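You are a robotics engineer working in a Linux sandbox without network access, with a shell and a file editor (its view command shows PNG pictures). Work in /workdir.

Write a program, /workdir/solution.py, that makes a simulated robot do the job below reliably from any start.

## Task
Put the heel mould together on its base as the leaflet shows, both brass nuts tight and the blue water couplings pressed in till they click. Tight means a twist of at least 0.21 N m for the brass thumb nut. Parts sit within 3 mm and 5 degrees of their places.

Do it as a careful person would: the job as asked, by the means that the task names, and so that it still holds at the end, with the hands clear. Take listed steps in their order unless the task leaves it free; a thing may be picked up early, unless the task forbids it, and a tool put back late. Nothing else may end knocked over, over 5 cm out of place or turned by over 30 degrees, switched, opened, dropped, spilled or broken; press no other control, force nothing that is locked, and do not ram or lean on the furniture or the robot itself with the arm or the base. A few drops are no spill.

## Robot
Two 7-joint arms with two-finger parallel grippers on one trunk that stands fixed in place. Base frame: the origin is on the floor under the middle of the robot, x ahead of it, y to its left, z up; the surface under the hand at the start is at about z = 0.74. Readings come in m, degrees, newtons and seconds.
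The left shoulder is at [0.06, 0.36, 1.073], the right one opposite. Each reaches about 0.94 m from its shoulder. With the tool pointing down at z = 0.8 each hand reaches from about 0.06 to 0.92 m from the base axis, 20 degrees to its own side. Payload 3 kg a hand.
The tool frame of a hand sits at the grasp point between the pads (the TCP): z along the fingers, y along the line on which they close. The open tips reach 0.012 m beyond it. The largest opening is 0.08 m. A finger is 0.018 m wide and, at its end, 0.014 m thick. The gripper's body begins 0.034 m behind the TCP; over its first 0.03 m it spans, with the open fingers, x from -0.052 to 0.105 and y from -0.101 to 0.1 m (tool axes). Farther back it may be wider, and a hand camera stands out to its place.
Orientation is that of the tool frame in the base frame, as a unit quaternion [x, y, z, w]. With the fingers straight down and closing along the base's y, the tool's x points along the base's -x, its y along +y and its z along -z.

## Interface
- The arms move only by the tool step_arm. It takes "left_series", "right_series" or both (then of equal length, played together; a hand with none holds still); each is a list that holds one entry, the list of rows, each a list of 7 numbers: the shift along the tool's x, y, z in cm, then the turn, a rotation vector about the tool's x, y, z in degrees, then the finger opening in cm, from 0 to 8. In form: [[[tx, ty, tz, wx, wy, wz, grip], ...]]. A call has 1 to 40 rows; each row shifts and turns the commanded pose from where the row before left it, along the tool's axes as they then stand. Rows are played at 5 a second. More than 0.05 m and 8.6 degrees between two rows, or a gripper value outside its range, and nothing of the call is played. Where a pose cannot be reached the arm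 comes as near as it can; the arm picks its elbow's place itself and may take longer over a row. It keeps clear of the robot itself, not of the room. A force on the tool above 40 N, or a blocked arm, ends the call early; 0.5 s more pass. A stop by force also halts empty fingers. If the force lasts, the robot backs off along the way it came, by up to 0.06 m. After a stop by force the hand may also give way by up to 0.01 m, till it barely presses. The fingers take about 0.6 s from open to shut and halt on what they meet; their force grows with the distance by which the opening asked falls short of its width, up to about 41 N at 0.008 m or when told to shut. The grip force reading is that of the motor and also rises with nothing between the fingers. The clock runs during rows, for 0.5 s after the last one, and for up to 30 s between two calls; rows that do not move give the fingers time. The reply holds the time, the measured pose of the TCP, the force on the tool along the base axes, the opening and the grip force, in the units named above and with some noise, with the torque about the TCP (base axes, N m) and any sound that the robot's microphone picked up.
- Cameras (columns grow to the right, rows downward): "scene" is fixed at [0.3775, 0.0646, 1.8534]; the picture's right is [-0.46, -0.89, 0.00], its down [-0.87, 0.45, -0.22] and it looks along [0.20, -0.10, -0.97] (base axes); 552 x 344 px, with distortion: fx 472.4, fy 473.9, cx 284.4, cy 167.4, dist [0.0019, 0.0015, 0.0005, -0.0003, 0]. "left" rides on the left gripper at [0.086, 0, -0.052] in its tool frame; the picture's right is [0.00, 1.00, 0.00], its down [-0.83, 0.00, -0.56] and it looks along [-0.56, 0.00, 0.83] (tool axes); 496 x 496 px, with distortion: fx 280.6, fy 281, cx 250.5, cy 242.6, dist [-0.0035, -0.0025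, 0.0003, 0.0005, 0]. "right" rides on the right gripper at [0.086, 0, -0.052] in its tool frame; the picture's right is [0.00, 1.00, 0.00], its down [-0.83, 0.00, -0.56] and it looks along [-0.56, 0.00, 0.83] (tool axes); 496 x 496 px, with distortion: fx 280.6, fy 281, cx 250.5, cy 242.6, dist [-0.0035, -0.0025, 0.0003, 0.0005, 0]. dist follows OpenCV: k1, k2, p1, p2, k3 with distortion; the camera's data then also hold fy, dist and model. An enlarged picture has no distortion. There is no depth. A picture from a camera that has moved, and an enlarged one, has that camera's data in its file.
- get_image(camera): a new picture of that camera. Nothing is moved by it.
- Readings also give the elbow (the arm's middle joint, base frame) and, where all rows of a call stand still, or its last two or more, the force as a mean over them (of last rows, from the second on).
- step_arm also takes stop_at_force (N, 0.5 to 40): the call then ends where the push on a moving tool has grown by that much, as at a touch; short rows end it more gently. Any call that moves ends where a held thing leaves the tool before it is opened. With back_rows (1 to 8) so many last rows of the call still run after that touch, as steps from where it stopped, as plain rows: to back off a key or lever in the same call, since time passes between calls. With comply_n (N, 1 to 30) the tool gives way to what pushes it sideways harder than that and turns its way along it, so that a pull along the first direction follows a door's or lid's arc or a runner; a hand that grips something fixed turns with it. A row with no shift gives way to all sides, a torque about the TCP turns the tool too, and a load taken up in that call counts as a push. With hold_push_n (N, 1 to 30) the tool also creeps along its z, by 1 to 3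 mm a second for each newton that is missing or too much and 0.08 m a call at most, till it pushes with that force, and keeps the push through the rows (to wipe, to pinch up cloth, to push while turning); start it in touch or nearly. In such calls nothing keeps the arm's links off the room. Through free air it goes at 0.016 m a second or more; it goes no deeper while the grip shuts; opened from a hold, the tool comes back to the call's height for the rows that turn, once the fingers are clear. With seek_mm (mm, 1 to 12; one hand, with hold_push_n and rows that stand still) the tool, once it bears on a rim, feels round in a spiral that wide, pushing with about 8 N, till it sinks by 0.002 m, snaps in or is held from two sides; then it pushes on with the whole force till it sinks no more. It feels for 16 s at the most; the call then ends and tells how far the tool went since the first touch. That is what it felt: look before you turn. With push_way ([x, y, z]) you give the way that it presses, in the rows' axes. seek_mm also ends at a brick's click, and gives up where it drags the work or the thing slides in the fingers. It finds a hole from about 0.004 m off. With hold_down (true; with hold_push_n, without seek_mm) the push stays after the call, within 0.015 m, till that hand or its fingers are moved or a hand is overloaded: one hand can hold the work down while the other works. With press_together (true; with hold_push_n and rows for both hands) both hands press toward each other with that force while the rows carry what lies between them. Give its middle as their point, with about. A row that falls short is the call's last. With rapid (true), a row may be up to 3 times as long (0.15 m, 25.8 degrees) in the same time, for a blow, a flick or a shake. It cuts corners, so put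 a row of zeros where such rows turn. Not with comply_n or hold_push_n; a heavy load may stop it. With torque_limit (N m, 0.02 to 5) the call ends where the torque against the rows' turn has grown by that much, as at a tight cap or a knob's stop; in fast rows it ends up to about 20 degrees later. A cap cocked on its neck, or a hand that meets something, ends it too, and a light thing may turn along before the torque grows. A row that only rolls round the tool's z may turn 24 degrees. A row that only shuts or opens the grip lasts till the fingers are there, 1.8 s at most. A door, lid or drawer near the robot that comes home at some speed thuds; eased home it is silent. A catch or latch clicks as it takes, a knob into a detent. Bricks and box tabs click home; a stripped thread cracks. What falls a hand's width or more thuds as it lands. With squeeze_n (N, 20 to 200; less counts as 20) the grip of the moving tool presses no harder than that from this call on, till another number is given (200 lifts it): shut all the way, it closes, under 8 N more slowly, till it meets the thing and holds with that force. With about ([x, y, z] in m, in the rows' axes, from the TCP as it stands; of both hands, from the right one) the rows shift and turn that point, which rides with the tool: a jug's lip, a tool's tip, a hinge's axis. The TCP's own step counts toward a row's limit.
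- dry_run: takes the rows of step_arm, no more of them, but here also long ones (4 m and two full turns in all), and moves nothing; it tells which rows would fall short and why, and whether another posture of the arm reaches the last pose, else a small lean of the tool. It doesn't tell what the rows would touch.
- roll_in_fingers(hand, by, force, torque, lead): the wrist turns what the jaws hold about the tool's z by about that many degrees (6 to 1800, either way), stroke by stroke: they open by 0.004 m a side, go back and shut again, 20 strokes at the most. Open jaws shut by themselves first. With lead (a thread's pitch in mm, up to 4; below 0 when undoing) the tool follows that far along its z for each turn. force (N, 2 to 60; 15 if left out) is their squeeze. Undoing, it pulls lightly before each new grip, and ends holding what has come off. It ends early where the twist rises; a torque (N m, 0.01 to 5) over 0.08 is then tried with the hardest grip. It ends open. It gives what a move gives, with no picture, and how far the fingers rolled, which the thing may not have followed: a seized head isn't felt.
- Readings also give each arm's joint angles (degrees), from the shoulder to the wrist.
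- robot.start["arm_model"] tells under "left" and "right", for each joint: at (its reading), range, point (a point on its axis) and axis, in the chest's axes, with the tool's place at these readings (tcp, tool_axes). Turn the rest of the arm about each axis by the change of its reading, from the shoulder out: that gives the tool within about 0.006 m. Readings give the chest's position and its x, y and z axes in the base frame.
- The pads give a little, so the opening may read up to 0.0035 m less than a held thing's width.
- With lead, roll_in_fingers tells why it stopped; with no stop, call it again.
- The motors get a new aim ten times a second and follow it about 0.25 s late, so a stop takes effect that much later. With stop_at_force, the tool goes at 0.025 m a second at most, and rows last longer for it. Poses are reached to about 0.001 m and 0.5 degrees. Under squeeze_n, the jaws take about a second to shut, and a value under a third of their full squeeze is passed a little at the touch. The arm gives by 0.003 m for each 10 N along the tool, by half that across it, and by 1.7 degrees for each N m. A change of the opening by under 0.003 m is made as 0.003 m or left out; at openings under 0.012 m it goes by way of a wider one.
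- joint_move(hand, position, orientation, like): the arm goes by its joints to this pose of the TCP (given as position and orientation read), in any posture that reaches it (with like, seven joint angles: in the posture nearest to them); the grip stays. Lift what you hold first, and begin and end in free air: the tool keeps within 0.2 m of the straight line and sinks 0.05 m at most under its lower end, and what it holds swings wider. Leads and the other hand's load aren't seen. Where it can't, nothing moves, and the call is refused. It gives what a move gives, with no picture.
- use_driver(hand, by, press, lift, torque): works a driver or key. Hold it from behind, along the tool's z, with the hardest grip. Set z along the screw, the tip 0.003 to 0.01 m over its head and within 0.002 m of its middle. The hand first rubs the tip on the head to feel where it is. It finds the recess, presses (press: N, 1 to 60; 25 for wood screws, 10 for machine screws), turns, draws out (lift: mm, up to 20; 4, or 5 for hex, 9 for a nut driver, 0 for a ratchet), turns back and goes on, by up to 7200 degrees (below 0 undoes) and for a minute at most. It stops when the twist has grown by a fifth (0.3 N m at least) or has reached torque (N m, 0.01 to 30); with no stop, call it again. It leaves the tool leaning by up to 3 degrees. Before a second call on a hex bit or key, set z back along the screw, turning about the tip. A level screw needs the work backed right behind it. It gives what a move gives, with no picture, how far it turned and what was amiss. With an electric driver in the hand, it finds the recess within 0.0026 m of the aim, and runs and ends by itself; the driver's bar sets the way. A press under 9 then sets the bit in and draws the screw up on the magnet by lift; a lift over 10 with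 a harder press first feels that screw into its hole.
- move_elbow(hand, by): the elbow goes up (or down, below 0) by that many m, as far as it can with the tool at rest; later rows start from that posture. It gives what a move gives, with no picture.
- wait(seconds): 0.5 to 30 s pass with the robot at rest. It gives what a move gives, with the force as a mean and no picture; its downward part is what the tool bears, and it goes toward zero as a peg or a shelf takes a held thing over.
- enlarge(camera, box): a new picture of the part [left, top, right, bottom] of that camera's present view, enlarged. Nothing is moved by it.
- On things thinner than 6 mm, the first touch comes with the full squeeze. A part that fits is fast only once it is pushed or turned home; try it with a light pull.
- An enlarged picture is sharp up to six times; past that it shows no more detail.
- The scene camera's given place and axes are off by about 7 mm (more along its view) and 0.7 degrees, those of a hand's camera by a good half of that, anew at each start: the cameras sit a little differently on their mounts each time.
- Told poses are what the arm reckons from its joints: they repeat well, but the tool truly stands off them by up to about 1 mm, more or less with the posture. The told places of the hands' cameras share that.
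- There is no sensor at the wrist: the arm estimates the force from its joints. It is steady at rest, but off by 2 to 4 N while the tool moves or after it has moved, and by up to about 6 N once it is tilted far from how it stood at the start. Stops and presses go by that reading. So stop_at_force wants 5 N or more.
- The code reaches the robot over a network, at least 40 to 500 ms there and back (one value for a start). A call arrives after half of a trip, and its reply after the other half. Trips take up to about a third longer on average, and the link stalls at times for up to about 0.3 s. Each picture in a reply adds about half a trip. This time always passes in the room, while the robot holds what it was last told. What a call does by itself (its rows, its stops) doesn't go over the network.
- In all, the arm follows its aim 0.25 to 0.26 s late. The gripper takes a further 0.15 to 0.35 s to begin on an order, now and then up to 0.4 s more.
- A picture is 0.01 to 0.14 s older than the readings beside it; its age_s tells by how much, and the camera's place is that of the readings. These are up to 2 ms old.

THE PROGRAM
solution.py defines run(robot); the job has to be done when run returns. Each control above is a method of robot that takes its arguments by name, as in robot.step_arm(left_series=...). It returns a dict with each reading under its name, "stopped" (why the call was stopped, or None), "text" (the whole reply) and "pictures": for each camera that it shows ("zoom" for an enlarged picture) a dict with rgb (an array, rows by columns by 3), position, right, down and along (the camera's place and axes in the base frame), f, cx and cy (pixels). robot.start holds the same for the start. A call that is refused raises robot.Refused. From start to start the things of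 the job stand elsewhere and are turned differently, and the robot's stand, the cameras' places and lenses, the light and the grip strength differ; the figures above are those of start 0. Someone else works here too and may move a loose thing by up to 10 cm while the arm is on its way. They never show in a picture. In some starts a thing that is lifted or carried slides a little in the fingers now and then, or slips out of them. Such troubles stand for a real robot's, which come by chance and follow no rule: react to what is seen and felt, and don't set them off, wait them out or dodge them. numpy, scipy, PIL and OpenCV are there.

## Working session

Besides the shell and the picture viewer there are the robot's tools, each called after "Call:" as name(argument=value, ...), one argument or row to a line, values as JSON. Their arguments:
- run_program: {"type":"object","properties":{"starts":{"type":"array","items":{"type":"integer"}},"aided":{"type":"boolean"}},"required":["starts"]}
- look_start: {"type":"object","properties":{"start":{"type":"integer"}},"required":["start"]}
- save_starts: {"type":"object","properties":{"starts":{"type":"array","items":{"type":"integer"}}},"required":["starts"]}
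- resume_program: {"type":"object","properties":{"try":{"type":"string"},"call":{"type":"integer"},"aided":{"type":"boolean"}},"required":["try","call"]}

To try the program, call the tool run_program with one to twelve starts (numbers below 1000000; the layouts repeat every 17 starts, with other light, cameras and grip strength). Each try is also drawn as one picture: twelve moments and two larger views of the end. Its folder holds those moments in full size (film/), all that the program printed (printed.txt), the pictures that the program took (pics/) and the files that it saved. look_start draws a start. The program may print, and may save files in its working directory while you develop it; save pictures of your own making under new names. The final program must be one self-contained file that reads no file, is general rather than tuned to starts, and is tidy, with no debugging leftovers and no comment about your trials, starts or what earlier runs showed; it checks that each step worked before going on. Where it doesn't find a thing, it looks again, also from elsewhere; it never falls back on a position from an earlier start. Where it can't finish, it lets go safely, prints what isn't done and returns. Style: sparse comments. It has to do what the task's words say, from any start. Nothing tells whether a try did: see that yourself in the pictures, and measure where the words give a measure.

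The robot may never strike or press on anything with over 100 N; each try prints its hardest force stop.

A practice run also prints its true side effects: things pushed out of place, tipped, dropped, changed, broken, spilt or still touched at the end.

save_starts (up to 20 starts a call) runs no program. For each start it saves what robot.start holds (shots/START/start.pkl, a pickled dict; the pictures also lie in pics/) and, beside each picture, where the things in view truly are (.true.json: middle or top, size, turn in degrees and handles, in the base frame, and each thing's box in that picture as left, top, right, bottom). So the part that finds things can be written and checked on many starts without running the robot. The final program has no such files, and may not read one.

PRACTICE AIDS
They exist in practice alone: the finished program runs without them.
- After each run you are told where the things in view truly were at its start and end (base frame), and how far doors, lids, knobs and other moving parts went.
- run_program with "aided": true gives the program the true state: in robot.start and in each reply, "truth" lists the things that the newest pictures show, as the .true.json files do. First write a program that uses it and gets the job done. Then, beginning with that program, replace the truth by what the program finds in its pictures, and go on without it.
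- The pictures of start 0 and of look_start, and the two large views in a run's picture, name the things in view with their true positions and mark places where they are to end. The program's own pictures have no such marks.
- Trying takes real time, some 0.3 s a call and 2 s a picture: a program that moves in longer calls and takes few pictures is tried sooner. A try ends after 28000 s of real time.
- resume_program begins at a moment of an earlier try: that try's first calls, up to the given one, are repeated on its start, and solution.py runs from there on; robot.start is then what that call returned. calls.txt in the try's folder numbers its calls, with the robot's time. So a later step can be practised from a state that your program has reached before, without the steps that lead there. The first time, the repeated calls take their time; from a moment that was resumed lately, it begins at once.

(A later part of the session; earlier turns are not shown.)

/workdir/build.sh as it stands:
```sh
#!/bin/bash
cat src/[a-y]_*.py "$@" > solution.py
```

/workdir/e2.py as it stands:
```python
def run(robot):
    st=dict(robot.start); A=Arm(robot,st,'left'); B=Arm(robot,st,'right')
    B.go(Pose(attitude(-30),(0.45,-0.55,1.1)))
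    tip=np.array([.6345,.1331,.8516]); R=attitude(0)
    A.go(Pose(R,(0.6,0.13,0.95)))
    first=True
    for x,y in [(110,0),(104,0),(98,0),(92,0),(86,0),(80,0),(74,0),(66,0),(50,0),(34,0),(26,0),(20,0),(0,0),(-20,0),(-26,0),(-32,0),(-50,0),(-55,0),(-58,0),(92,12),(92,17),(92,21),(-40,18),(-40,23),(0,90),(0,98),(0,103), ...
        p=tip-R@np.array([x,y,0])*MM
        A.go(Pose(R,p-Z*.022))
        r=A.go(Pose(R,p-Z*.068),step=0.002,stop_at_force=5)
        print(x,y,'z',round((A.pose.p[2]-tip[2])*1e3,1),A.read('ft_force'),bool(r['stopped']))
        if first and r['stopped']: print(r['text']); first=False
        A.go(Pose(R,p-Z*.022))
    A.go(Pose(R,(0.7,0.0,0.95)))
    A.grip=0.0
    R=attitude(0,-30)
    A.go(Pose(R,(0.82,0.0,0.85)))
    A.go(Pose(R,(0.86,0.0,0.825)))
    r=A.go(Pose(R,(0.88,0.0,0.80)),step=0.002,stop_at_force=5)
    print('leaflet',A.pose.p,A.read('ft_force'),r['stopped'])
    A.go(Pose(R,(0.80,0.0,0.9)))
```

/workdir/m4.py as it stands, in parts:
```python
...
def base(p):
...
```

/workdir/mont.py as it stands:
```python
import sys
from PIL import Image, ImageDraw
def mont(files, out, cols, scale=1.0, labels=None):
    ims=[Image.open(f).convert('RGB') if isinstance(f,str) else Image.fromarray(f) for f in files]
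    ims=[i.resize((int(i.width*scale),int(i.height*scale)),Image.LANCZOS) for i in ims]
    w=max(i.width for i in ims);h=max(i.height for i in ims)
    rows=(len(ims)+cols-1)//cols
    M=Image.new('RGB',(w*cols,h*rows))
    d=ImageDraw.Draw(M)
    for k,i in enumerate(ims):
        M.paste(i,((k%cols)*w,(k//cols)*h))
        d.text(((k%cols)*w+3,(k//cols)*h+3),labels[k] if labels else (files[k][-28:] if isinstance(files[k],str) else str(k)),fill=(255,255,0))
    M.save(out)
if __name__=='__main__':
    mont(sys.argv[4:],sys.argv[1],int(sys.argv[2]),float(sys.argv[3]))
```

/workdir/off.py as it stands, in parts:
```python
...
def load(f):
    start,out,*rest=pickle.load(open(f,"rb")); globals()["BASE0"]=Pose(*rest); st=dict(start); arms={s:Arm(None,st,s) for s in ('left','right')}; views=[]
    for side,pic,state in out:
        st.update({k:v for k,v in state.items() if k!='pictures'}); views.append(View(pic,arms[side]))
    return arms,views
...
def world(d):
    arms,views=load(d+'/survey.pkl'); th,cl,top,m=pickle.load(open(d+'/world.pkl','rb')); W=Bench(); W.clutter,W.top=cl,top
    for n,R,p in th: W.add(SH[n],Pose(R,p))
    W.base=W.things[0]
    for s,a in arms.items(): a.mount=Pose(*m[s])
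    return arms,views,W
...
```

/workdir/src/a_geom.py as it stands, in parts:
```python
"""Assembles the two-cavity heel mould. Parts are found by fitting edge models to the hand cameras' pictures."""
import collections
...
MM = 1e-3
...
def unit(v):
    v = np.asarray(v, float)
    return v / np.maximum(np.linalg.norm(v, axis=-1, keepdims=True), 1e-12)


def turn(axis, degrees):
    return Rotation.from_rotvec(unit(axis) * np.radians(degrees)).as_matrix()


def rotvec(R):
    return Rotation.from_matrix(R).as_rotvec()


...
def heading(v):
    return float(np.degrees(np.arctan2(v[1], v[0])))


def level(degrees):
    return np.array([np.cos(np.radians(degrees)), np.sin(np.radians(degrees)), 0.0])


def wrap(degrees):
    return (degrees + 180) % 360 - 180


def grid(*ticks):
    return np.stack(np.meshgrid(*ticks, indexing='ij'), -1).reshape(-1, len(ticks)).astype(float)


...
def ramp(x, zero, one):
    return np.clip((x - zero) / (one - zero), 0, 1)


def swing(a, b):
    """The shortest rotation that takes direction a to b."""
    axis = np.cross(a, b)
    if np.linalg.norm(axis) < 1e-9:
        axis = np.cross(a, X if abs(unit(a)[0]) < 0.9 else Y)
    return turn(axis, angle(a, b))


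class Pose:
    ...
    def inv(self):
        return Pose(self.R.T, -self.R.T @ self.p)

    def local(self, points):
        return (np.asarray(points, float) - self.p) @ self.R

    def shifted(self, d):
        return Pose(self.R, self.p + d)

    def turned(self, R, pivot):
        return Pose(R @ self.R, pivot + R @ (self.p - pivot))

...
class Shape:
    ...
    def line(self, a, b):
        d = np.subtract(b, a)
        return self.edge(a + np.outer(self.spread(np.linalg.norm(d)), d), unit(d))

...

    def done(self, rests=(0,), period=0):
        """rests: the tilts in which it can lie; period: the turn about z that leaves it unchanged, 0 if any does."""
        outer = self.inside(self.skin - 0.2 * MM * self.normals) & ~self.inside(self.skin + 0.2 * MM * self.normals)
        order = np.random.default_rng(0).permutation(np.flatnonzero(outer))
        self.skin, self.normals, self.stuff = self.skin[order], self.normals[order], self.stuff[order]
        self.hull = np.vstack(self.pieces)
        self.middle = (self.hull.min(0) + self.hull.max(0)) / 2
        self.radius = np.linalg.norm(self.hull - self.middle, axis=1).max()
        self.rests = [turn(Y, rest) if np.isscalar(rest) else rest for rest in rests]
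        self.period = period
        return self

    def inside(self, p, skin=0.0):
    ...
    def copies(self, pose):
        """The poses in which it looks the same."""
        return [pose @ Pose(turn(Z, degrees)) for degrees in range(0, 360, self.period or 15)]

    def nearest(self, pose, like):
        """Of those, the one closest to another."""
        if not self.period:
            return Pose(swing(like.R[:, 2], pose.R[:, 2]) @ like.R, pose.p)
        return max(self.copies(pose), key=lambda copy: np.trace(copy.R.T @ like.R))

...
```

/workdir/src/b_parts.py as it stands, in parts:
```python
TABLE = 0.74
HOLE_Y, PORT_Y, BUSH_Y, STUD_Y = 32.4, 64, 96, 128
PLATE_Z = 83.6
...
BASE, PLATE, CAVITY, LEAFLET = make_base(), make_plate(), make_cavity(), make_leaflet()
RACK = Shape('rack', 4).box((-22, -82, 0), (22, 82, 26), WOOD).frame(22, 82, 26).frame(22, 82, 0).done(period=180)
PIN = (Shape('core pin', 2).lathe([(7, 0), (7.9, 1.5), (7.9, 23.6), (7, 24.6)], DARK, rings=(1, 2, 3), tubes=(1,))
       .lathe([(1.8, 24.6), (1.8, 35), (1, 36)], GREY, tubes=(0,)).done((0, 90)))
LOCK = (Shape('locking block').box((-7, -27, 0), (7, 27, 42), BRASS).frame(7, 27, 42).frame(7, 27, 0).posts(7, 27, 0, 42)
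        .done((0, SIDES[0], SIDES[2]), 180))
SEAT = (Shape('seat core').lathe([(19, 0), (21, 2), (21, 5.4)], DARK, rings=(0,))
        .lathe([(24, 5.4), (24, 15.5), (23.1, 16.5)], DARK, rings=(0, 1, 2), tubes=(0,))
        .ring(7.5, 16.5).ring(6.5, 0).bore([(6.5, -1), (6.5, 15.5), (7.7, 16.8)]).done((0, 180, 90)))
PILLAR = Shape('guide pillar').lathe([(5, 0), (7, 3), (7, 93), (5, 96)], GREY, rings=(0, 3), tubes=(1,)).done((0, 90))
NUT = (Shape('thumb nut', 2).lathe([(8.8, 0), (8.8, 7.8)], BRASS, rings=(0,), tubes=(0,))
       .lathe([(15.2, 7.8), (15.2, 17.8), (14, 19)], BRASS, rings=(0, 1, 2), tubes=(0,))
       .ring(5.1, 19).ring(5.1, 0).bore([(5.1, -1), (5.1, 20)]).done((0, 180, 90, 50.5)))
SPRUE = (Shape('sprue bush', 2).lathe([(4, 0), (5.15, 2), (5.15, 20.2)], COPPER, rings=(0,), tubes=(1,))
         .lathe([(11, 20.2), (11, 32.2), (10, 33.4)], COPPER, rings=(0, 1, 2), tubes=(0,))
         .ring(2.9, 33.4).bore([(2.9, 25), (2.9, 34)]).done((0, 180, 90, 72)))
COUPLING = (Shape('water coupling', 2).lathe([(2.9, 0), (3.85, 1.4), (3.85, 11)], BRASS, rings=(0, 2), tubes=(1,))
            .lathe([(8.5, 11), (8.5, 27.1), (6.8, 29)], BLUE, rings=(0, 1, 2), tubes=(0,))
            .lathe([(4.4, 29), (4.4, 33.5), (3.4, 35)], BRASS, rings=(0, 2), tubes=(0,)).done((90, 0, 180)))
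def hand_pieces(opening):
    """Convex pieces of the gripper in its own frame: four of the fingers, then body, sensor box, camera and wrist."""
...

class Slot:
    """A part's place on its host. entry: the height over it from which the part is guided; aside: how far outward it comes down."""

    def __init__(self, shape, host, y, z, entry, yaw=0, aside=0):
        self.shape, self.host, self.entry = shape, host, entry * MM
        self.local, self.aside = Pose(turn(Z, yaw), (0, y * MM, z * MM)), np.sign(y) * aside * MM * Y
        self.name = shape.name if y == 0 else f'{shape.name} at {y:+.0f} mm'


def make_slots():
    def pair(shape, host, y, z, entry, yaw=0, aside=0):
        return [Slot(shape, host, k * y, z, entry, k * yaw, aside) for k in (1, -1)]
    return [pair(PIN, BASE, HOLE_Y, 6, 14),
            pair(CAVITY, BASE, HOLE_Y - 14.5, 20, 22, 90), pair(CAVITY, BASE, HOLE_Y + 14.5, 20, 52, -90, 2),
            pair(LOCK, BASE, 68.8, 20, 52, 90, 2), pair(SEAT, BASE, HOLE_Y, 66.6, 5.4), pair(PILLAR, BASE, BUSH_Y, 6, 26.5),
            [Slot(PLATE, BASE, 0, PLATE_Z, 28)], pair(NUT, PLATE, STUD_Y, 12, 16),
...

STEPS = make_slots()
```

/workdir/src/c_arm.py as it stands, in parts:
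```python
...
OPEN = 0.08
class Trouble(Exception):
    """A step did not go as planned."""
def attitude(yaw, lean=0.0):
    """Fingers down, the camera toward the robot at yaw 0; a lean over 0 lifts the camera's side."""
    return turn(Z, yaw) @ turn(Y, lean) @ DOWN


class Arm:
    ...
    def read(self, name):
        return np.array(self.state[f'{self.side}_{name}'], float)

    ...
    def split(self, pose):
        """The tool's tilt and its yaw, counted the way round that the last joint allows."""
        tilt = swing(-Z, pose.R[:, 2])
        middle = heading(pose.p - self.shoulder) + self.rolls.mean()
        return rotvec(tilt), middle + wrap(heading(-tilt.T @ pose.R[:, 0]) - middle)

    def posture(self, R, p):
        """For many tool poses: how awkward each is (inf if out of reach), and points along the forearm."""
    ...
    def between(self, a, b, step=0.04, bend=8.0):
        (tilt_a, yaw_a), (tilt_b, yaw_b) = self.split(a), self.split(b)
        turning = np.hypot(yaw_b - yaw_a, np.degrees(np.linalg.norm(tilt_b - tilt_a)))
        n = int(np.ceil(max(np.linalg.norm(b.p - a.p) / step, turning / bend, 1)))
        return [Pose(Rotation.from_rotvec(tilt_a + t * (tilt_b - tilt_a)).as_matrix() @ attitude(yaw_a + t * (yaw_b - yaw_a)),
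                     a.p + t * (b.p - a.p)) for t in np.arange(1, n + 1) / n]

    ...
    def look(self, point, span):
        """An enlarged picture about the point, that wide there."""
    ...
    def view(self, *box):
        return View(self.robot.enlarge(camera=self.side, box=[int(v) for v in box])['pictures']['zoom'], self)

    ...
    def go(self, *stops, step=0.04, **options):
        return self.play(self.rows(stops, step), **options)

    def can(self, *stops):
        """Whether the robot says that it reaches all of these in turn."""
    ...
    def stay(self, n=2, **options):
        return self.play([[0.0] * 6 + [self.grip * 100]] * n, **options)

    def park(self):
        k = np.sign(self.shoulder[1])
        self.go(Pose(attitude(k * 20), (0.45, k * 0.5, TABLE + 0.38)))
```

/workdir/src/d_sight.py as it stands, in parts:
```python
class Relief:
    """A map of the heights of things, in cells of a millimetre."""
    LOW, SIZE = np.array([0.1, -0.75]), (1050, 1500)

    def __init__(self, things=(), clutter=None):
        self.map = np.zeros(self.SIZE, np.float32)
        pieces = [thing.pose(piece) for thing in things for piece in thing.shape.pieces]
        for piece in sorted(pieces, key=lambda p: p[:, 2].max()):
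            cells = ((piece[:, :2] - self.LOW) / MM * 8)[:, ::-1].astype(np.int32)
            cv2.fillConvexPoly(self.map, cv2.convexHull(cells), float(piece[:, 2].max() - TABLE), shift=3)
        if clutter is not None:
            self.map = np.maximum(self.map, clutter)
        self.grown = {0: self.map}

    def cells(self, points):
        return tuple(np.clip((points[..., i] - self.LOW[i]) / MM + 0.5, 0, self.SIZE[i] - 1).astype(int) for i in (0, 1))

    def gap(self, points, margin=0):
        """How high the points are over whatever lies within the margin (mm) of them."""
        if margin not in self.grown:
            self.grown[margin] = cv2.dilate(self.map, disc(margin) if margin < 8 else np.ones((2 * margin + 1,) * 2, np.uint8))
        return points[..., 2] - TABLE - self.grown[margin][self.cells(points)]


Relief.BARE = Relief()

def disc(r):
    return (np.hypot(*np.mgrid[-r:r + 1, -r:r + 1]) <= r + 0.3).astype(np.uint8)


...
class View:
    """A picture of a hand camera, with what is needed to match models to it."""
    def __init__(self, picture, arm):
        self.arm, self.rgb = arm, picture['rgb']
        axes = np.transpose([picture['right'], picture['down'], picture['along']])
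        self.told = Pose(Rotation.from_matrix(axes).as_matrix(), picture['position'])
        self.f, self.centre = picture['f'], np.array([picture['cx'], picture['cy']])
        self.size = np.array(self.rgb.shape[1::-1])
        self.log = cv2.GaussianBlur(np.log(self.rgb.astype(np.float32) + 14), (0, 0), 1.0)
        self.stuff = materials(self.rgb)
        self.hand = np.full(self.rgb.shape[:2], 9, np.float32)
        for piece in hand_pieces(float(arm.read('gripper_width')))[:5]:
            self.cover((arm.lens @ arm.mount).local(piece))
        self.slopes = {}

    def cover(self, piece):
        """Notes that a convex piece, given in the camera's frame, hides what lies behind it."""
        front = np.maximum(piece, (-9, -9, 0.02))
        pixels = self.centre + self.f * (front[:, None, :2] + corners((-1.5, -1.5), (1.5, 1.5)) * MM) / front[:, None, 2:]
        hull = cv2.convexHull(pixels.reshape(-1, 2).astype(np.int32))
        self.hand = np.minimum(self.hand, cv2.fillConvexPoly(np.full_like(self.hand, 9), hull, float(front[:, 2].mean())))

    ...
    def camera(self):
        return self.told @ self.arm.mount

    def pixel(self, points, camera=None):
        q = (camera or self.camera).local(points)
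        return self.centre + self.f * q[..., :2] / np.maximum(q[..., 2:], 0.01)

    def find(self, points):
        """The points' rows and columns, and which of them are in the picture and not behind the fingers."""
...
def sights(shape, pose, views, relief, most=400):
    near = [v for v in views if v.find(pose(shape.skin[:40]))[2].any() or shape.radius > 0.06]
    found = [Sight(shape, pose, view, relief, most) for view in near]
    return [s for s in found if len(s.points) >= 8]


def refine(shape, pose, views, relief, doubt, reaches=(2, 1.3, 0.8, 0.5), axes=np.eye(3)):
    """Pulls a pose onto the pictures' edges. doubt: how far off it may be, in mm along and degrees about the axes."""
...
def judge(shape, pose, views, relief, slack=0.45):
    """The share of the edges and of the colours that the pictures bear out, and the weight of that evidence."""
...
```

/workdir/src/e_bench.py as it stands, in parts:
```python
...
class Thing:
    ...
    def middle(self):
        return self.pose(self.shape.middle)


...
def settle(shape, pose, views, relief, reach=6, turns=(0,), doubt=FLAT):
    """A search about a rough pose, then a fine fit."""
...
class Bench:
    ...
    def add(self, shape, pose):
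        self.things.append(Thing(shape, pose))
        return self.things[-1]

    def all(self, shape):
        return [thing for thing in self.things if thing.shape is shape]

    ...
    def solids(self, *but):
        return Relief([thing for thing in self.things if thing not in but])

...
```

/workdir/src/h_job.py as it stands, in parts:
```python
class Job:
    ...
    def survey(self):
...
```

```bash
cd /workdir && cp src/f_plan.py /tmp/f_plan_old.py && cat > src/f_plan.py <<'E'


PAD = np.array([0, 0, 3.3 * MM])
LEANS = (0, *(k * lean for lean in (8, 15, 20, 25, 30, 35, 40, 43, 46, 50, 55, 60) for k in (1, -1)))
ROOM = 7 * MM
Move = collections.namedtuple('Move', 'cost thing arm grasp width goal slot')
Goal = collections.namedtuple('Goal', 'cost pose slot')


def hand_cloud():
    """Points on the shut fingers and on the rest of the hand."""
    clouds = []
    for i, piece in enumerate(hand_pieces(0)):
        pitch, hull = (3 if i in (0, 2) else 5 if i < 8 else 14) * MM, ConvexHull(piece)
        points = []
        for triangle in piece[hull.simplices[hull.equations[:, 2] > -0.5]]:
            n = int(np.linalg.norm(triangle - np.roll(triangle, 1, 0), axis=1).max() / pitch * 1.5) + 1
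            points.append(np.array([(a, b, n - a - b) for a in range(n + 1) for b in range(n + 1 - a)]) / n @ triangle)
        points = np.vstack(points)
        clouds.append(np.vstack([piece[hull.vertices], points[np.unique(np.round(points / pitch), axis=0, return_index=True)[1]]]))
    return np.vstack(clouds[:4]), np.vstack(clouds[4:])


FINGERS, PALM = hand_cloud()


def fingers(*openings):
    return np.vstack([FINGERS + np.outer(np.sign(FINGERS[:, 1] + 1e-6 * (np.arange(len(FINGERS)) - len(FINGERS) / 2)), Y) * opening / 2
                      for opening in openings])


def stacked(poses):
    return np.array([pose.R for pose in poses]), np.array([pose.p for pose in poses])


def floors(points, R, p, relief, margins):
    """For many poses of a cloud: how low each can come from above, for each margin (mm) around the things."""
    _, first, back = np.unique(np.round(np.c_[R[:, :, :2].reshape(-1, 6) * 200, p[:, :2] / (0.5 * MM)]).astype(int), axis=0,
                               return_index=True, return_inverse=True)
    points, found = points.astype(np.float32), []
    for i in np.array_split(first, len(first) // 40 + 1):
        cloud = points @ np.swapaxes(R[i], 1, 2).astype(np.float32) + (p[i] * (1, 1, 0)).astype(np.float32)[:, None]
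        cells = relief.cells(cloud)
        found.append(np.transpose([(relief.grown(m)[cells] - cloud[..., 2]).max(1, initial=-1) for m in margins]))
    return TABLE + np.vstack(found)[back.ravel()]


def crowding(points, R, p, relief, cost):
    """Adds to the cost of each pose how close the cloud comes to things; inf where it does not pass."""
    cost = cost.copy()
    for cloud in points[::12], points:
        alive = np.flatnonzero(cost < np.inf)
        if len(alive):
            tight = floors(cloud, R[alive], p[alive], relief, (1, 3, 6)) > p[alive, 2:] - 1.3 * MM
            cost[alive] += np.where(tight[:, 0], np.inf, tight[:, 1:] @ (1.0, 0.4) * (cloud is points))
    return cost


def reach_cost(arm, R, p, relief):
    cost, forearm = arm.posture(R, p)
    return np.where((relief.gap(forearm, 45) < 0.06).any(1), np.inf, cost)


def squared(shape, pose):
    """The pose put into the way of resting that it is close to, if there is one."""
    axis = max(pose.R.T if shape.period else pose.R.T[2:], key=lambda a: abs(a[2]))
    if abs(axis[2]) < 0.99:
        return pose
    return pose.turned(swing(axis * np.sign(axis[2]), Z), pose(shape.middle))


def closing_ways(shape, pose):
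    if shape.period:
        return [k * axis for axis in pose.R.T for k in (1, -1) if abs(axis[2]) < 0.2]
    if abs(pose.R[2, 2]) > 0.99:
        return [level(degrees) for degrees in range(0, 360, 15)]
    return [k * unit(way) for way in (np.cross(Z, pose.R[:, 2]), pose.R[:, 2]) for k in (1, -1) if abs(unit(way)[2]) < 0.15]


def holds(shape, pose):
    """Tool poses in which the pads bear well on the part, with their costs, by the width that they close on."""
    found, skin, normals = collections.defaultdict(list), pose(shape.skin), shape.normals @ pose.R.T
    for way in closing_ways(shape, pose):
        along, frame = skin @ way, Pose(turn(Z, heading(way) - 90), pose(shape.centre))
        faces = [frame.local(skin[(k * along > (k * along).max() - 0.8 * MM) & (k * normals @ way > 0.96)]) for k in (1, -1)]
        if np.ptp(along) > 0.062 or not min(map(len, faces)):
            continue
        lo, hi = np.vstack(faces).min(0), np.vstack(faces).max(0)
        offsets = np.arange(-9, 10) * 3 * MM
        offsets = offsets[(offsets > lo[0] - 5 * MM) & (offsets < hi[0] + 5 * MM)]
        heights = np.arange(hi[2] + 5 * MM, max(lo[2] - 4 * MM, hi[2] - 0.04), -1.5 * MM)
        pads = grid(offsets, [(along.max() + along.min()) / 2 - frame.p @ way], heights)
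        faces, full = [face[np.abs(face[:, 0]) < 0.04] for face in faces], None
        for lean in LEANS:
            R = attitude(0, lean)
            borne = np.min([(np.abs((face - pads[:, None]) @ R[:, ::2]) < 7.8 * MM).all(2).sum(1) for face in faces], 0)
            full = full or max(1, 0.85 * borne.max())
            cost = 2 * (1 - np.minimum(borne / full, 1)) + np.abs(lean) / 25 + 0.5 * (lean != 0) + np.abs(pads[:, 0]) / shape.play
            keep = borne > 0.3 * full
            found[round(np.ptp(along) / 0.002) * 0.002].append(
                (np.tile(frame.R @ R, (keep.sum(), 1, 1)), frame(pads[keep] - R @ PAD), cost[keep]))
    return {width: [np.concatenate(column) for column in zip(*groups)] for width, groups in found.items()}


def width_of(shape, pose, way):
    return np.ptp(pose(shape.skin) @ way)


class Planner:
    def __init__(self, bench, arms):
        self.bench, self.arms = bench, arms

    def grasps(self, thing, without=(), suits=None):
        """Batches of ways to take a thing, the likeliest first: the least cost to come, arm, width, poses and costs."""
        pose, batches = squared(thing.shape, thing.pose), []
        around, including = self.bench.relief(thing, *without), self.bench.relief(*without)
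        for width, (R, p, cost) in holds(thing.shape, pose).items():
            keep = suits(np.swapaxes(R, 1, 2) @ pose.R) if suits else np.ones(len(R), bool)
            R, p, cost = R[keep], p[keep], cost[keep]
            for arm in self.arms if len(R) else ():
                total = cost + reach_cost(arm, R, p, including)
                order = np.argsort(total, kind='stable')[:(total < np.inf).sum()]
                batches += [(total[i[0]], arm, width, R[i], p[i], total[i])
                            for i in np.split(order, 150 * 2 ** np.arange(10)) if len(i)]
        for least, arm, width, R, p, cost in sorted(batches, key=lambda batch: batch[0]):
            cost = crowding(PALM, R, p, including, crowding(fingers(width + ROOM, width), R, p, around, cost))
            yield least, arm, width, R[cost < np.inf], p[cost < np.inf], cost[cost < np.inf]

    def moves(self, thing, goals, without=(), suits=None):
        """For each goal that the thing can be taken to in one grip, the best such move; the best of all comes first."""
        shape, pose, relief, found = thing.shape, squared(thing.shape, thing.pose), self.bench.relief(thing, *without), {}
        shifts, extra = stacked([goal.pose @ pose.inv() for goal in goals]), np.array([goal.cost for goal in goals])
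        for least, arm, width, R, p, cost in self.grasps(thing, without, suits):
            if found and least > min(move.cost for move in found.values()) - extra.min():
                break
            z, y = (shifts[0][:, 2] @ R[:, :, k].T for k in (2, 1))
            to, by = np.nonzero((z < -0.48) & (np.abs(y) < 0.2))
            if len(to):
                there = shifts[0][to] @ R[by], np.einsum('nij,nj->ni', shifts[0][to], p[by]) + shifts[1][to]
                total = cost[by] + extra[to] + reach_cost(arm, *there, relief) + 0.4 * ramp(there[0][:, 0, 0], -1, 1)
                total = crowding(PALM, *there, relief, crowding(fingers(width + 5 * MM, width), *there, relief, total))
                order = np.argsort(total)[:(total < np.inf).sum()]
                for i in order[np.unique(to[order], return_index=True)[1]]:
                    if to[i] not in found or total[i] < found[to[i]].cost:
                        grasp, goal = Pose(R[by[i]], p[by[i]]), goals[to[i]]
                        found[to[i]] = Move(total[i], thing, arm, grasp, width_of(shape, pose, grasp.R[:, 1]), goal.pose, goal.slot)
        return sorted(found.values(), key=lambda move: move.cost)

    def place_of(self, slot):
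        return self.bench.all(slot.host)[0].pose @ slot.local

    def into(self, thing, slots, without=()):
        """Moves that take a thing straight to one of the slots."""
        goals = [Goal(0.25 * short, pose.shifted(short * MM * Z), slot) for slot in slots
                 for pose in thing.shape.copies(self.place_of(slot)) for short in slot.shorts]
        most = np.cos(np.radians(1 if thing.shape is NUT else 61))
        return self.moves(thing, goals, without, lambda held: (-held[:, 2, 2] > most) & (np.abs(held[:, 1, 2]) < 0.1))
E
python3 - <<'E'
import re
p='/workdir/src/d_sight.py'; s=open(p).read()
old=s[s.index("        self.grown = {0: self.map}"):s.index("Relief.BARE")]
new='''        self.maps = {0: self.map}

    def cells(self, points):
        return tuple(np.clip((points[..., i] - (self.LOW[i] - MM / 2)) / MM, 0, self.SIZE[i] - 1).astype(np.int32) for i in (0, 1))

    def grown(self, margin):
        if margin not in self.maps:
            self.maps[margin] = cv2.dilate(self.map, disc(margin) if margin < 8 else np.ones((2 * margin + 1,) * 2, np.uint8))
        return self.maps[margin]

    def gap(self, points, margin=0):
        """How high the points are over whatever lies within the margin (mm) of them."""
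        return points[..., 2] - TABLE - self.grown(margin)[self.cells(points)]


'''
s=s.replace(old,new).replace("LOW, SIZE = np.array([0.1, -0.75]), (1050, 1500)","LOW, SIZE = (0.1, -0.75), (1050, 1500)")
open(p,'w').write(s)
p='/workdir/src/a_geom.py'; s=open(p).read()
s=s.replace('''    def done(self, rests=(0,), period=0):
        """rests: the tilts in which it can lie; period: the turn about z that leaves it unchanged, 0 if any does."""''',
'''    def done(self, rests=(0,), period=0):
        """rests: the tilts in which it can lie; period: the turn about z that leaves it unchanged, 0 if any does."""''')
s=s.replace('''        self.period = period
''','''        self.period, self.play = period, (10 if period else 5) * MM
        bulk = self.middle + grid(*[np.linspace(-0.48, 0.48, 20)] * 3) * np.ptp(self.hull, axis=0)
        self.centre = bulk[self.inside(bulk)].mean(0) * (period == 360, 0, 1)
''')
open(p,'w').write(s)
p='/workdir/src/b_parts.py'; s=open(p).read()
old=s[s.index("class Slot:"):s.index("STEPS = ")]
new='''class Slot:
    """A part's place on its host. entry: the height over it from which the part is guided;
    aside: how far outward it comes down; shorts: the heights over it at which it may be let go."""

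    def __init__(self, shape, host, y, z, entry, yaw=0, aside=0, shorts=(0,)):
        self.shape, self.host, self.entry, self.shorts = shape, host, entry * MM, shorts
        self.local, self.aside = Pose(turn(Z, np.sign(y) * yaw), (0, y * MM, z * MM)), np.sign(y) * aside * MM * Y
        self.name = shape.name if y == 0 else f'{shape.name} at {y:+.0f} mm'


def pair(shape, host, y, *sizes, **more):
    return [Slot(shape, host, k * y, *sizes, **more) for k in (1, -1)]


'''
s=s.replace(old,new).replace("STEPS = make_slots()",'''STEPS = [pair(PIN, BASE, HOLE_Y, 6, 14, shorts=(0, 3, 6)),
         pair(CAVITY, BASE, HOLE_Y - 14.5, 20, 22, 90), pair(CAVITY, BASE, HOLE_Y + 14.5, 20, 52, -90, 2),
         pair(LOCK, BASE, 68.8, 20, 52, 90, 2), pair(SEAT, BASE, HOLE_Y, 66.6, 5.4),
         pair(PILLAR, BASE, BUSH_Y, 6, 26.5), [Slot(PLATE, BASE, 0, PLATE_Z, 28)], pair(NUT, PLATE, STUD_Y, 12, 16),
         pair(SPRUE, PLATE, HOLE_Y, -8.2, 20.2, shorts=(0, 4, 8)), pair(COUPLING, PLATE, PORT_Y, 5, 11, shorts=(0, 4))]''')
open(p,'w').write(s)
E
cat > t5.py <<'E'
exec(open('off.py').read())
arms,v,W=world(sys.argv[1]); P=Planner(W,list(arms.values())); print(len(FINGERS),len(PALM))
def desc(T):
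    z=T.R[:,2]; yaw=heading(T.R[:,1])-90; return f'yaw {wrap(yaw):.0f} lean {np.degrees(np.arcsin(T.R[2,0])):.0f} z {(T.p[2]-TABLE)*1e3:.0f}'
W.all(PLATE)[0].pose=Pose(np.eye(3),W.base.pose.p+(-.33,0,0))
for step in STEPS:
    todo=list(step)
    while todo:
        t0=time.time(); loose=[t for t in W.all(step[0].shape) if t.slot is None]
        M=[m for t in loose for m in P.into(t,todo)[:1]]
        if not M:
            if not loose: break
            th=loose[0]; slot=todo[0]; print('NO DIRECT',slot.name,th.middle.round(3),sum(len(b[3]) for b in P.grasps(th)),round(time.time()-t0,1))
        else:
            m=min(M,key=lambda m:m.cost); th=m.thing; slot=m.slot
            print(slot.name,th.middle.round(3)[:2],m.arm.side,round(m.cost,1),desc(m.grasp),'>',desc(m.goal@squared(th.shape,th.pose).inv()@m.grasp),round(time.time()-t0,1))
        th.pose,th.slot=P.place_of(slot),slot; todo.remove(slot)
E
OMP_NUM_THREADS=1 python3 t5.py runs/012_start34
```

```text
612 3168
core pin at -32 mm [ 0.718 -0.061] right 1.5 yaw -30 lean 0 z 29 > yaw -30 lean -0 z 35 3.3
core pin at +32 mm [0.53  0.297] left 2.4 yaw -60 lean 0 z 29 > yaw -29 lean -0 z 35 1.3
cavity block at -18 mm [0.607 0.206] left 0.5 yaw -66 lean 0 z 49 > yaw -90 lean -0 z 69 4.1
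cavity block at +18 mm [ 0.551 -0.225] right 0.8 yaw 144 lean 0 z 48 > yaw 90 lean 0 z 69 3.1
cavity block at -47 mm [0.441 0.255] right 1.9 yaw 135 lean 0 z 44 > yaw 90 lean 0 z 64 2.1
NO DIRECT cavity block at +47 mm [ 0.5   -0.32   0.766] 4695 2.7
locking block at +69 mm [0.701 0.086] left 3.0 yaw 149 lean 0 z 41 > yaw -90 lean -0 z 62 2.2
NO DIRECT locking block at -69 mm [ 0.702 -0.193  0.761] 7016 2.4
seat core at -32 mm [ 0.527 -0.121] right 0.8 yaw -15 lean 0 z 20 > yaw -0 lean -0 z 86 0.7
seat core at +32 mm [ 0.466 -0.204] left 1.7 yaw 15 lean 0 z 19 > yaw 45 lean 0 z 86 0.4
guide pillar at +96 mm [0.761 0.305] left 0.1 yaw -120 lean 0 z 94 > yaw 50 lean 0 z 96 1.2
guide pillar at -96 mm [ 0.766 -0.275] right 0.1 yaw 90 lean 0 z 79 > yaw 60 lean 0 z 82 0.6
cover plate [0.305 0.005] left 1.8 yaw -90 lean 15 z 15 > yaw -90 lean 15 z 99 0.2
thumb nut at +128 mm [ 0.432 -0.034] left 0.8 yaw -105 lean 0 z 19 > yaw -45 lean -0 z 115 0.5
thumb nut at -128 mm [0.418 0.126] right 1.0 yaw 75 lean 0 z 19 > yaw -45 lean -0 z 115 0.2
sprue bush at -32 mm [ 0.804 -0.337] right 0.1 yaw 90 lean 0 z 33 > yaw 61 lean 0 z 109 0.6
sprue bush at +32 mm [0.545 0.106] left 0.5 yaw -30 lean 0 z 33 > yaw -60 lean 0 z 109 0.3
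NO DIRECT water coupling at +64 mm [0.508 0.162 0.749] 838 0.3
NO DIRECT water coupling at -64 mm [ 0.736 -0.31   0.748] 54 0.2
```

```bash
cd /workdir && cat > t7.py <<'E'
exec(open('off.py').read())
arms,v,W=world(sys.argv[1]); P=Planner(W,list(arms.values()))
def desc(T):
    z=T.R[:,2]; yaw=heading(T.R[:,1])-90; return f'yaw {wrap(yaw):.0f} lean {np.degrees(np.arcsin(T.R[2,0])):.0f} z {(T.p[2]-TABLE)*1e3:.0f}'
for step in STEPS[:-1]:
    for slot in step:
        th=[t for t in W.all(slot.shape) if t.slot is None][0]; th.pose,th.slot=P.place_of(slot),slot
for th in W.all(COUPLING):
    print(th.middle,th.pose.R[:,2])
    for least,arm,w,R,p,c in P.grasps(th,(),lambda held: (-held[:, 2, 2] > .48) & (np.abs(held[:, 1, 2]) < 0.1)):
        print(arm.side,w,len(R),sorted({desc(Pose(a,b)) for a,b in zip(R,p)})[:30])
rel=W.relief(*W.all(COUPLING))
for slot in STEPS[-1]:
  for lean in (-50,-44,44,60):
    for h in (19,23,27,31):
        out=[]
        for yaw in range(0,360,15):
            R=attitude(yaw,lean); p=P.place_of(slot)((0,0,h*MM))-R@PAD
            f=crowding(fingers(.022,.017),R[None],p[None],rel,np.zeros(1))[0]; b=crowding(PALM,R[None],p[None],rel,np.zeros(1))[0]
            r=[reach_cost(a,R[None],p[None],rel)[0]<np.inf for a in arms.values()]
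            out.append(('f' if f==np.inf else '.')+('b' if b==np.inf else '.')+' LRB'[r[0]+2*r[1]])
        print(lean,h,' '.join(out))
E
OMP_NUM_THREADS=1 python3 t7.py runs/012_start34
```

```text
[0.50780543 0.16204463 0.74858498] [0.58344207 0.81215475 0.00002928]
left 0.016 0 []
left 0.016 0 []
left 0.016 0 []
left 0.016 0 []
right 0.016 0 []
[ 0.73556437 -0.3101571   0.74848509] [0.99683346 0.07951752 0.00009801]
right 0.016 0 []
-50 19 f.  f.  f.  f.  f.R fbR fbR fbR f.R f.R f.  f.  f.  f.L fbL fbL fbL f.L f.L f.L fbL fbL fb  f. 
-50 23 f.  f.  f.  f.  f.R fbR fbR fbR f.R f.R f.  f.  f.  f.L f.L f.L f.L f.L f.L f.L f.L f.L f.  f. 
-50 27 f.  f.  f.  ..  ..R .bR .bR .bR ..R ..R f.  f.  f.  f.L f.L ..L ..L ..L ..L ..L ..L ..L f.  f. 
-50 31 f.  f.  ..  ..  ..R .bR .bR .bR ..R ..R ..  f.  f.  f.L ..L ..L ..L ..L ..L ..L ..L ..L ..  f. 
-44 19 f.  f.  f.R f.R f.R fbR fbR fbR f.R f.R f.R f.  f.L f.L f.L f.L f.L f.L f.L f.L f.L f.L f.  f. 
-44 23 f.  f.  f.R f.R f.R fbR fbR fbR f.R f.R f.R f.  f.L f.L f.L f.L f.L f.L f.L f.L f.L f.L f.  f. 
-44 27 f.  f.  f.R ..R ..R .bR .bR .bR ..R ..R f.R f.  f.L f.L f.L ..L ..L ..L ..L ..L ..L ..L f.  f. 
-44 31 f.  f.  ..R ..R ..R .bR .bR .bR ..R ..R ..R f.  f.L f.L ..L ..L ..L ..L ..L ..L ..L ..L ..  f. 
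44 19 f.L f.L f.L f.L fbL fbL fbL fbB fbB f.B f.R f.R f.B f.B f.B f.B f.B f.B f.B f.B f.B f.R f.R f. 
44 23 f.L f.L f.L f.L fbL fbL fbL fbB fbB f.B f.R f.R f.B f.B f.B f.B f.B f.B f.B f.B f.B f.R f.R f. 
44 27 f.L f.L f.L ..L ..L .bL .bL .bB ..B ..B f.R f.R f.B f.B f.B ..B ..B ..B ..B ..B ..B ..R f.R f. 
44 31 f.L f.L ..L ..L ..L .bL .bL .bB ..B ..B ..R f.R f.B f.B ..B ..B ..B ..B ..B ..B ..B ..R ..R f. 
60 19 f.  f.  fbL fbL fbL fbL fbL fbL fbB fbB fbB f.B f.B f.B fbB f.B fbB fbB fbB fbR fbR f.R fb  f. 
60 23 f.  f.  fbL fbL fbL fbL fbL fbL fbB fbB fbB f.B f.B f.B f.B f.B fbB fbB fbB fbR fbR f.R f.  f. 
60 27 f.  f.  fbL .bL .bL .bL .bL .bL .bB .bB fbB f.B f.B f.B f.B ..B .bB .bB .bB .bR .bR ..R f.  f. 
60 31 f.  f.  ..L ..L .bL .bL .bL .bL .bB ..B ..B f.B f.B ..B ..B ..B .bB .bB .bB .bR .bR ..R ..  .. 
-50 19 f.  f.  fb  fbR fbR f.R f.R f.R fbR fbR fbR f.R f.  f.  f.  f.L f.L fbL fbL fbL f.L f.  f.  f. 
-50 23 f.  f.  f.  f.R f.R f.R f.R f.R f.R f.R f.R f.R f.  f.  f.L f.L f.L fbL fbL fbL f.L f.  f.  f. 
-50 27 f.  f.  f.  ..R ..R ..R ..R ..R ..R ..R f.R f.R f.  f.  f.L ..L ..L .bL .bL .bL ..L ..  f.  f. 
-50 31 f.  f.  ..  ..R ..R ..R ..R ..R ..R ..R ..R f.R f.  f.  ..L ..L ..L .bL .bL .bL ..L ..  ..  f. 
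-44 19 f.  f.  f.  f.R f.R f.R f.R f.R f.R f.R f.R f.R f.R f.  f.L f.L f.L fbL fbL fbL f.L f.L f.L f. 
-44 23 f.  f.  f.  f.R f.R f.R f.R f.R f.R f.R f.R f.R f.R f.  f.L f.L f.L fbL fbL fbL f.L f.L f.L f. 
-44 27 f.  f.  f.  ..  ..R ..R ..R ..R ..R ..R f.R f.R f.R f.  f.L ..L ..L .bL .bL .bL ..L ..L f.L f. 
-44 31 f.  f.  ..  ..  ..R ..R ..R ..R ..R ..R ..R f.R f.R f.  ..L ..L ..L .bL .bL .bL ..L ..L ..L f. 
44 19 f.R f.  f.L f.L f.B f.B f.B f.B f.B f.B f.B f.B f.B f.L f.L f.B fbB fbB fbR fbR fbR f.R f.R f.R
44 23 f.R f.  f.L f.L f.B f.B f.B f.B f.B f.B f.B f.B f.B f.L f.L f.B fbB fbB fbR fbR fbR f.R f.R f.R
44 27 f.R f.  f.L ..L ..B ..B ..B ..B ..B ..B f.B f.B f.B f.L f.L ..L ..B .bB .bR .bR ..R ..R f.R f.R
44 31 f.R f.  ..L ..L ..B ..B ..B ..B ..B ..B ..B f.B f.B f.L ..L ..L ..B .bB .bR .bR ..R ..R ..R f.R
60 19 f.  f.  fb  f.L fbL fbL fbB fbB fbB f.B fbB f.B f.B f.B fbB fbB fbB fbR fbR fbR fbR fbR fbR f. 
60 23 f.  f.  f.  f.L fbL fbL fbB fbB fbB f.B f.B f.B f.B f.B fbB fbB fbB fbR fbR fbR fbR fbR fbR f. 
60 27 f.  f.  f.  ..L .bL .bL .bB .bB .bB ..B f.B f.B f.B f.B fbB .bB .bB .bR .bR .bR .bR .bR fbR f. 
60 31 f.  ..  ..  ..L .bL .bL .bB .bB .bB ..B ..B ..B f.B f.B ..B ..B .bB .bR .bR .bR .bR ..R ..R f. 
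```

```bash
cd /workdir && cat > dev.py <<'E'


import pickle
LOG = []
_init = View.__init__
def _log(self, picture, arm):
    LOG.append((arm.side, picture, {k: v for k, v in arm.state.items() if k.startswith(arm.side)}))
    _init(self, picture, arm)
View.__init__ = _log
SH={s.name:s for s in (BASE,PLATE,CAVITY,PIN,LOCK,SEAT,PILLAR,NUT,SPRUE,COUPLING,RACK,LEAFLET)}
SLOTS=[s for step in STEPS for s in step]
def restore(robot,d,ck=None):
    start=pickle.load(open(f'/workdir/runs/{d}/survey.pkl','rb'))[0]; now=robot.start
    class R: pass
    r=R(); r.start=start; job=Job(r)
    for a in job.arms: a.robot=robot
    job.arms[0].state.update({k:v for k,v in now.items() if k!='pictures'})
    th,cl,top,m=pickle.load(open(f'/workdir/runs/{d}/world.pkl','rb')); W=job.bench; W.clutter,W.top=cl,top
    if ck: th=pickle.load(open(f'/workdir/runs/{ck}','rb'))
    for n,Rm,p,*s in th:
        t=W.add(SH[n],Pose(Rm,p)); t.slot=SLOTS[s[0]] if s and s[0] is not None else None
    W.base=W.things[0]
    for a in job.arms: a.mount=Pose(*m[a.side]); a.grip=round(float(a.read('gripper_width')),3)
    return job
def checkpoint(job,name):
    pickle.dump([(t.shape.name,t.pose.R,t.pose.p,SLOTS.index(t.slot) if t.slot else None) for t in job.bench.things],open(name,'wb'))
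    print('CHECKPOINT',name,'clock',job.arms[0].state['clock'])
def desc(T):
    yaw=heading(T.R[:,1])-90; return f'yaw {wrap(yaw):.0f} lean {np.degrees(np.arcsin(T.R[2,0])):.0f} z {(T.p[2]-TABLE)*1e3:.1f}'
def shot(view,things,name):
    im=cv2.resize((255*(view.rgb/255.)**0.75).astype(np.uint8),None,fx=2,fy=2)
    for sh,T in things:
        for s in sights(sh,T,[view],Relief.BARE):
            P=T(s.points); t=s.tangents@T.R.T*sh.pitch*MM*.3
            for a,b in zip(view.pixel(P-t),view.pixel(P+t)):
                cv2.line(im,tuple((((a+.5)*2-.5)*16).astype(int).tolist()),tuple((((b+.5)*2-.5)*16).astype(int).tolist()),(255,0,0),1,cv2.LINE_AA,4)
    cv2.imwrite(name+'.png',im[::-1,::-1,::-1])
def delta(a,b):
    d=b.inv()@a; return f'{np.round(d.p/MM,2)} {np.round(np.degrees(rotvec(d.R)),2)}'
E
cat > e5.py <<'E'

def travel(job,arm,target,load=None,but=()):
    relief=job.bench.relief(*but); cloud=np.vstack([PALM,fingers(arm.grip,float(arm.read('gripper_width')))]+([load] if load is not None else []))
    R,p=stacked([arm.pose]+arm.between(arm.pose,target,0.01,4))
    z=max(floors(cloud,R,p,relief,(7,)).max()+0.012,target.p[2],arm.pose.p[2])
    a,b=[Pose(q.R,(*q.p[:2],z)) for q in (arm.pose,target)]
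    stops=[a,a,a,b,b,b,target]
    if not arm.can(a,b,target): raise Trouble('reach')
    r=arm.go(*stops)
    if r['stopped']: raise Trouble(r['stopped'])

def force(arm): return arm.read('ft_force').round(1), arm.read('moment').round(2)
N=[0]
def transfer(job,m):
    arm,th=m.arm,m.thing; sh=th.shape; N[0]+=1; W=job.bench
    print('==',m.slot.name if m.slot else 'table',arm.side,desc(m.grasp))
    for a in job.arms:
        if a is not arm and abs(a.pose.p[1])<0.45: a.park()
    arm.grip=OPEN; travel(job,arm,m.grasp.shifted(.06*Z))
    v=arm.look(th.middle,2*sh.radius+.03); old=squared(sh,th.pose); rel=W.solids(th)
    new=settle(sh,old,[v],rel,4); vd=judge(sh,new,[v],rel); new=sh.nearest(squared(sh,new),old); shot(v,[(sh,new)],f'{N[0]}a')
    print('look',np.round(vd,2),delta(new,old))
    if not vd.good: raise Trouble('moved')
    grasp=new@old.inv()@m.grasp; held=grasp.inv()@new
    arm.grip=m.width+ROOM; arm.stay(1); arm.go(grasp.shifted(.03*Z)); r=arm.go(grasp,step=.005,stop_at_force=10)
    print('down',r['stopped'],delta(arm.pose,grasp),*force(arm)); held=arm.pose.inv()@new
    arm.grip=0; r=arm.stay(4); print('shut',arm.read('gripper_width'),round(m.width,4),arm.read('gripper_force'),*force(arm))
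    r=arm.go(grasp.shifted(.03*Z),step=.005); arm.stay(3); print('lift',r['stopped'],arm.read('gripper_width'),*force(arm))
    goal=m.goal; hover=(m.slot.entry if m.slot else 0)+.012
    side=W.base.pose.R@m.slot.aside if m.slot else np.zeros(3)
    travel(job,arm,(goal@held.inv()).shifted(hover*Z+side),held(sh.skin[:400]),(th,))
    at=arm.pose@held; v=arm.look(at(sh.middle),2*sh.radius+.02)
    fit=refine(sh,at,[v],Relief.BARE,(1.5,.3,1,.5,3,.5),axes=arm.pose.R); vd=judge(sh,fit,[v],Relief.BARE); shot(v,[(sh,fit)],f'{N[0]}b')
    h2=arm.pose.inv()@fit; print('hand',np.round(vd,2),((h2(sh.middle)-held(sh.middle))/MM).round(2),np.degrees(rotvec(h2.R@held.R.T)).round(2)); held=h2
    if m.slot:
        host=W.all(m.slot.host)[0]; v=arm.view(5,5,490,490)
        for piece in sh.pieces: v.cover(v.camera.local(fit(piece)))
        hp=refine(host.shape,host.pose,[v],W.solids(th,host),(1,1,.3,.05,.05,.1),(1.5,1,.6)); shot(v,[(host.shape,hp)],f'{N[0]}c')
        corr=hp(m.slot.local.p)-host.pose(m.slot.local.p); print('host',np.round(judge(host.shape,hp,[v],W.solids(th,host)),2),(corr/MM).round(2))
        goal=goal.shifted(corr)
    end=goal@held.inv()
    arm.go(end.shifted(hover*Z+side))
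    if side.any():
        r=arm.go(end.shifted(.016*Z+side),end.shifted(.016*Z),step=.003,stop_at_force=10); print('aside',r['stopped'],*force(arm))
    r=arm.go(end.shifted(-1.5*MM*Z),step=.002,stop_at_force=10); print('insert',r['stopped'],((arm.pose.p-end.p)/MM).round(2),*force(arm),r['text'][r['text'].find('ound'):][:80] if 'ound' in r['text'] else '')
    return end,held
def release(job,m):
    arm,th=m.arm,m.thing; sh=th.shape
    arm.grip=m.width+5*MM; arm.stay(2); print('open',arm.read('gripper_width'),*force(arm))
    arm.go(arm.pose.shifted(.02*Z),step=.005); arm.grip=OPEN; arm.go(arm.pose.shifted(.03*Z))
    v=arm.look(m.goal(sh.middle),2*sh.radius+.03); rel=job.bench.solids(th)
    fit=refine(sh,m.goal,[v],rel,(.5,.5,3,1,1,1)); shot(v,[(sh,fit)],f'{N[0]}d'); print('after',np.round(judge(sh,fit,[v],rel),2),delta(fit,m.goal))
    th.pose,th.slot=m.goal,m.slot

def run(robot):
    job=restore(robot,'012_start34'); P=Planner(job.bench,job.arms)
    for step in STEPS[:2]:
        todo=list(step)
        while todo:
            m=min([m for t in job.bench.all(step[0].shape) if t.slot is None for m in P.into(t,todo)[:1]],key=lambda m:m.cost)
            transfer(job,m); release(job,m); todo.remove(m.slot); checkpoint(job,f'ck{N[0]}.pkl')
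E
./build.sh dev.py e5.py; tail -3 runs/012_start34/calls.txt
```

```text
58 56.2 s enlarge
59 56.3 s enlarge
60 61.7 s step_arm
```

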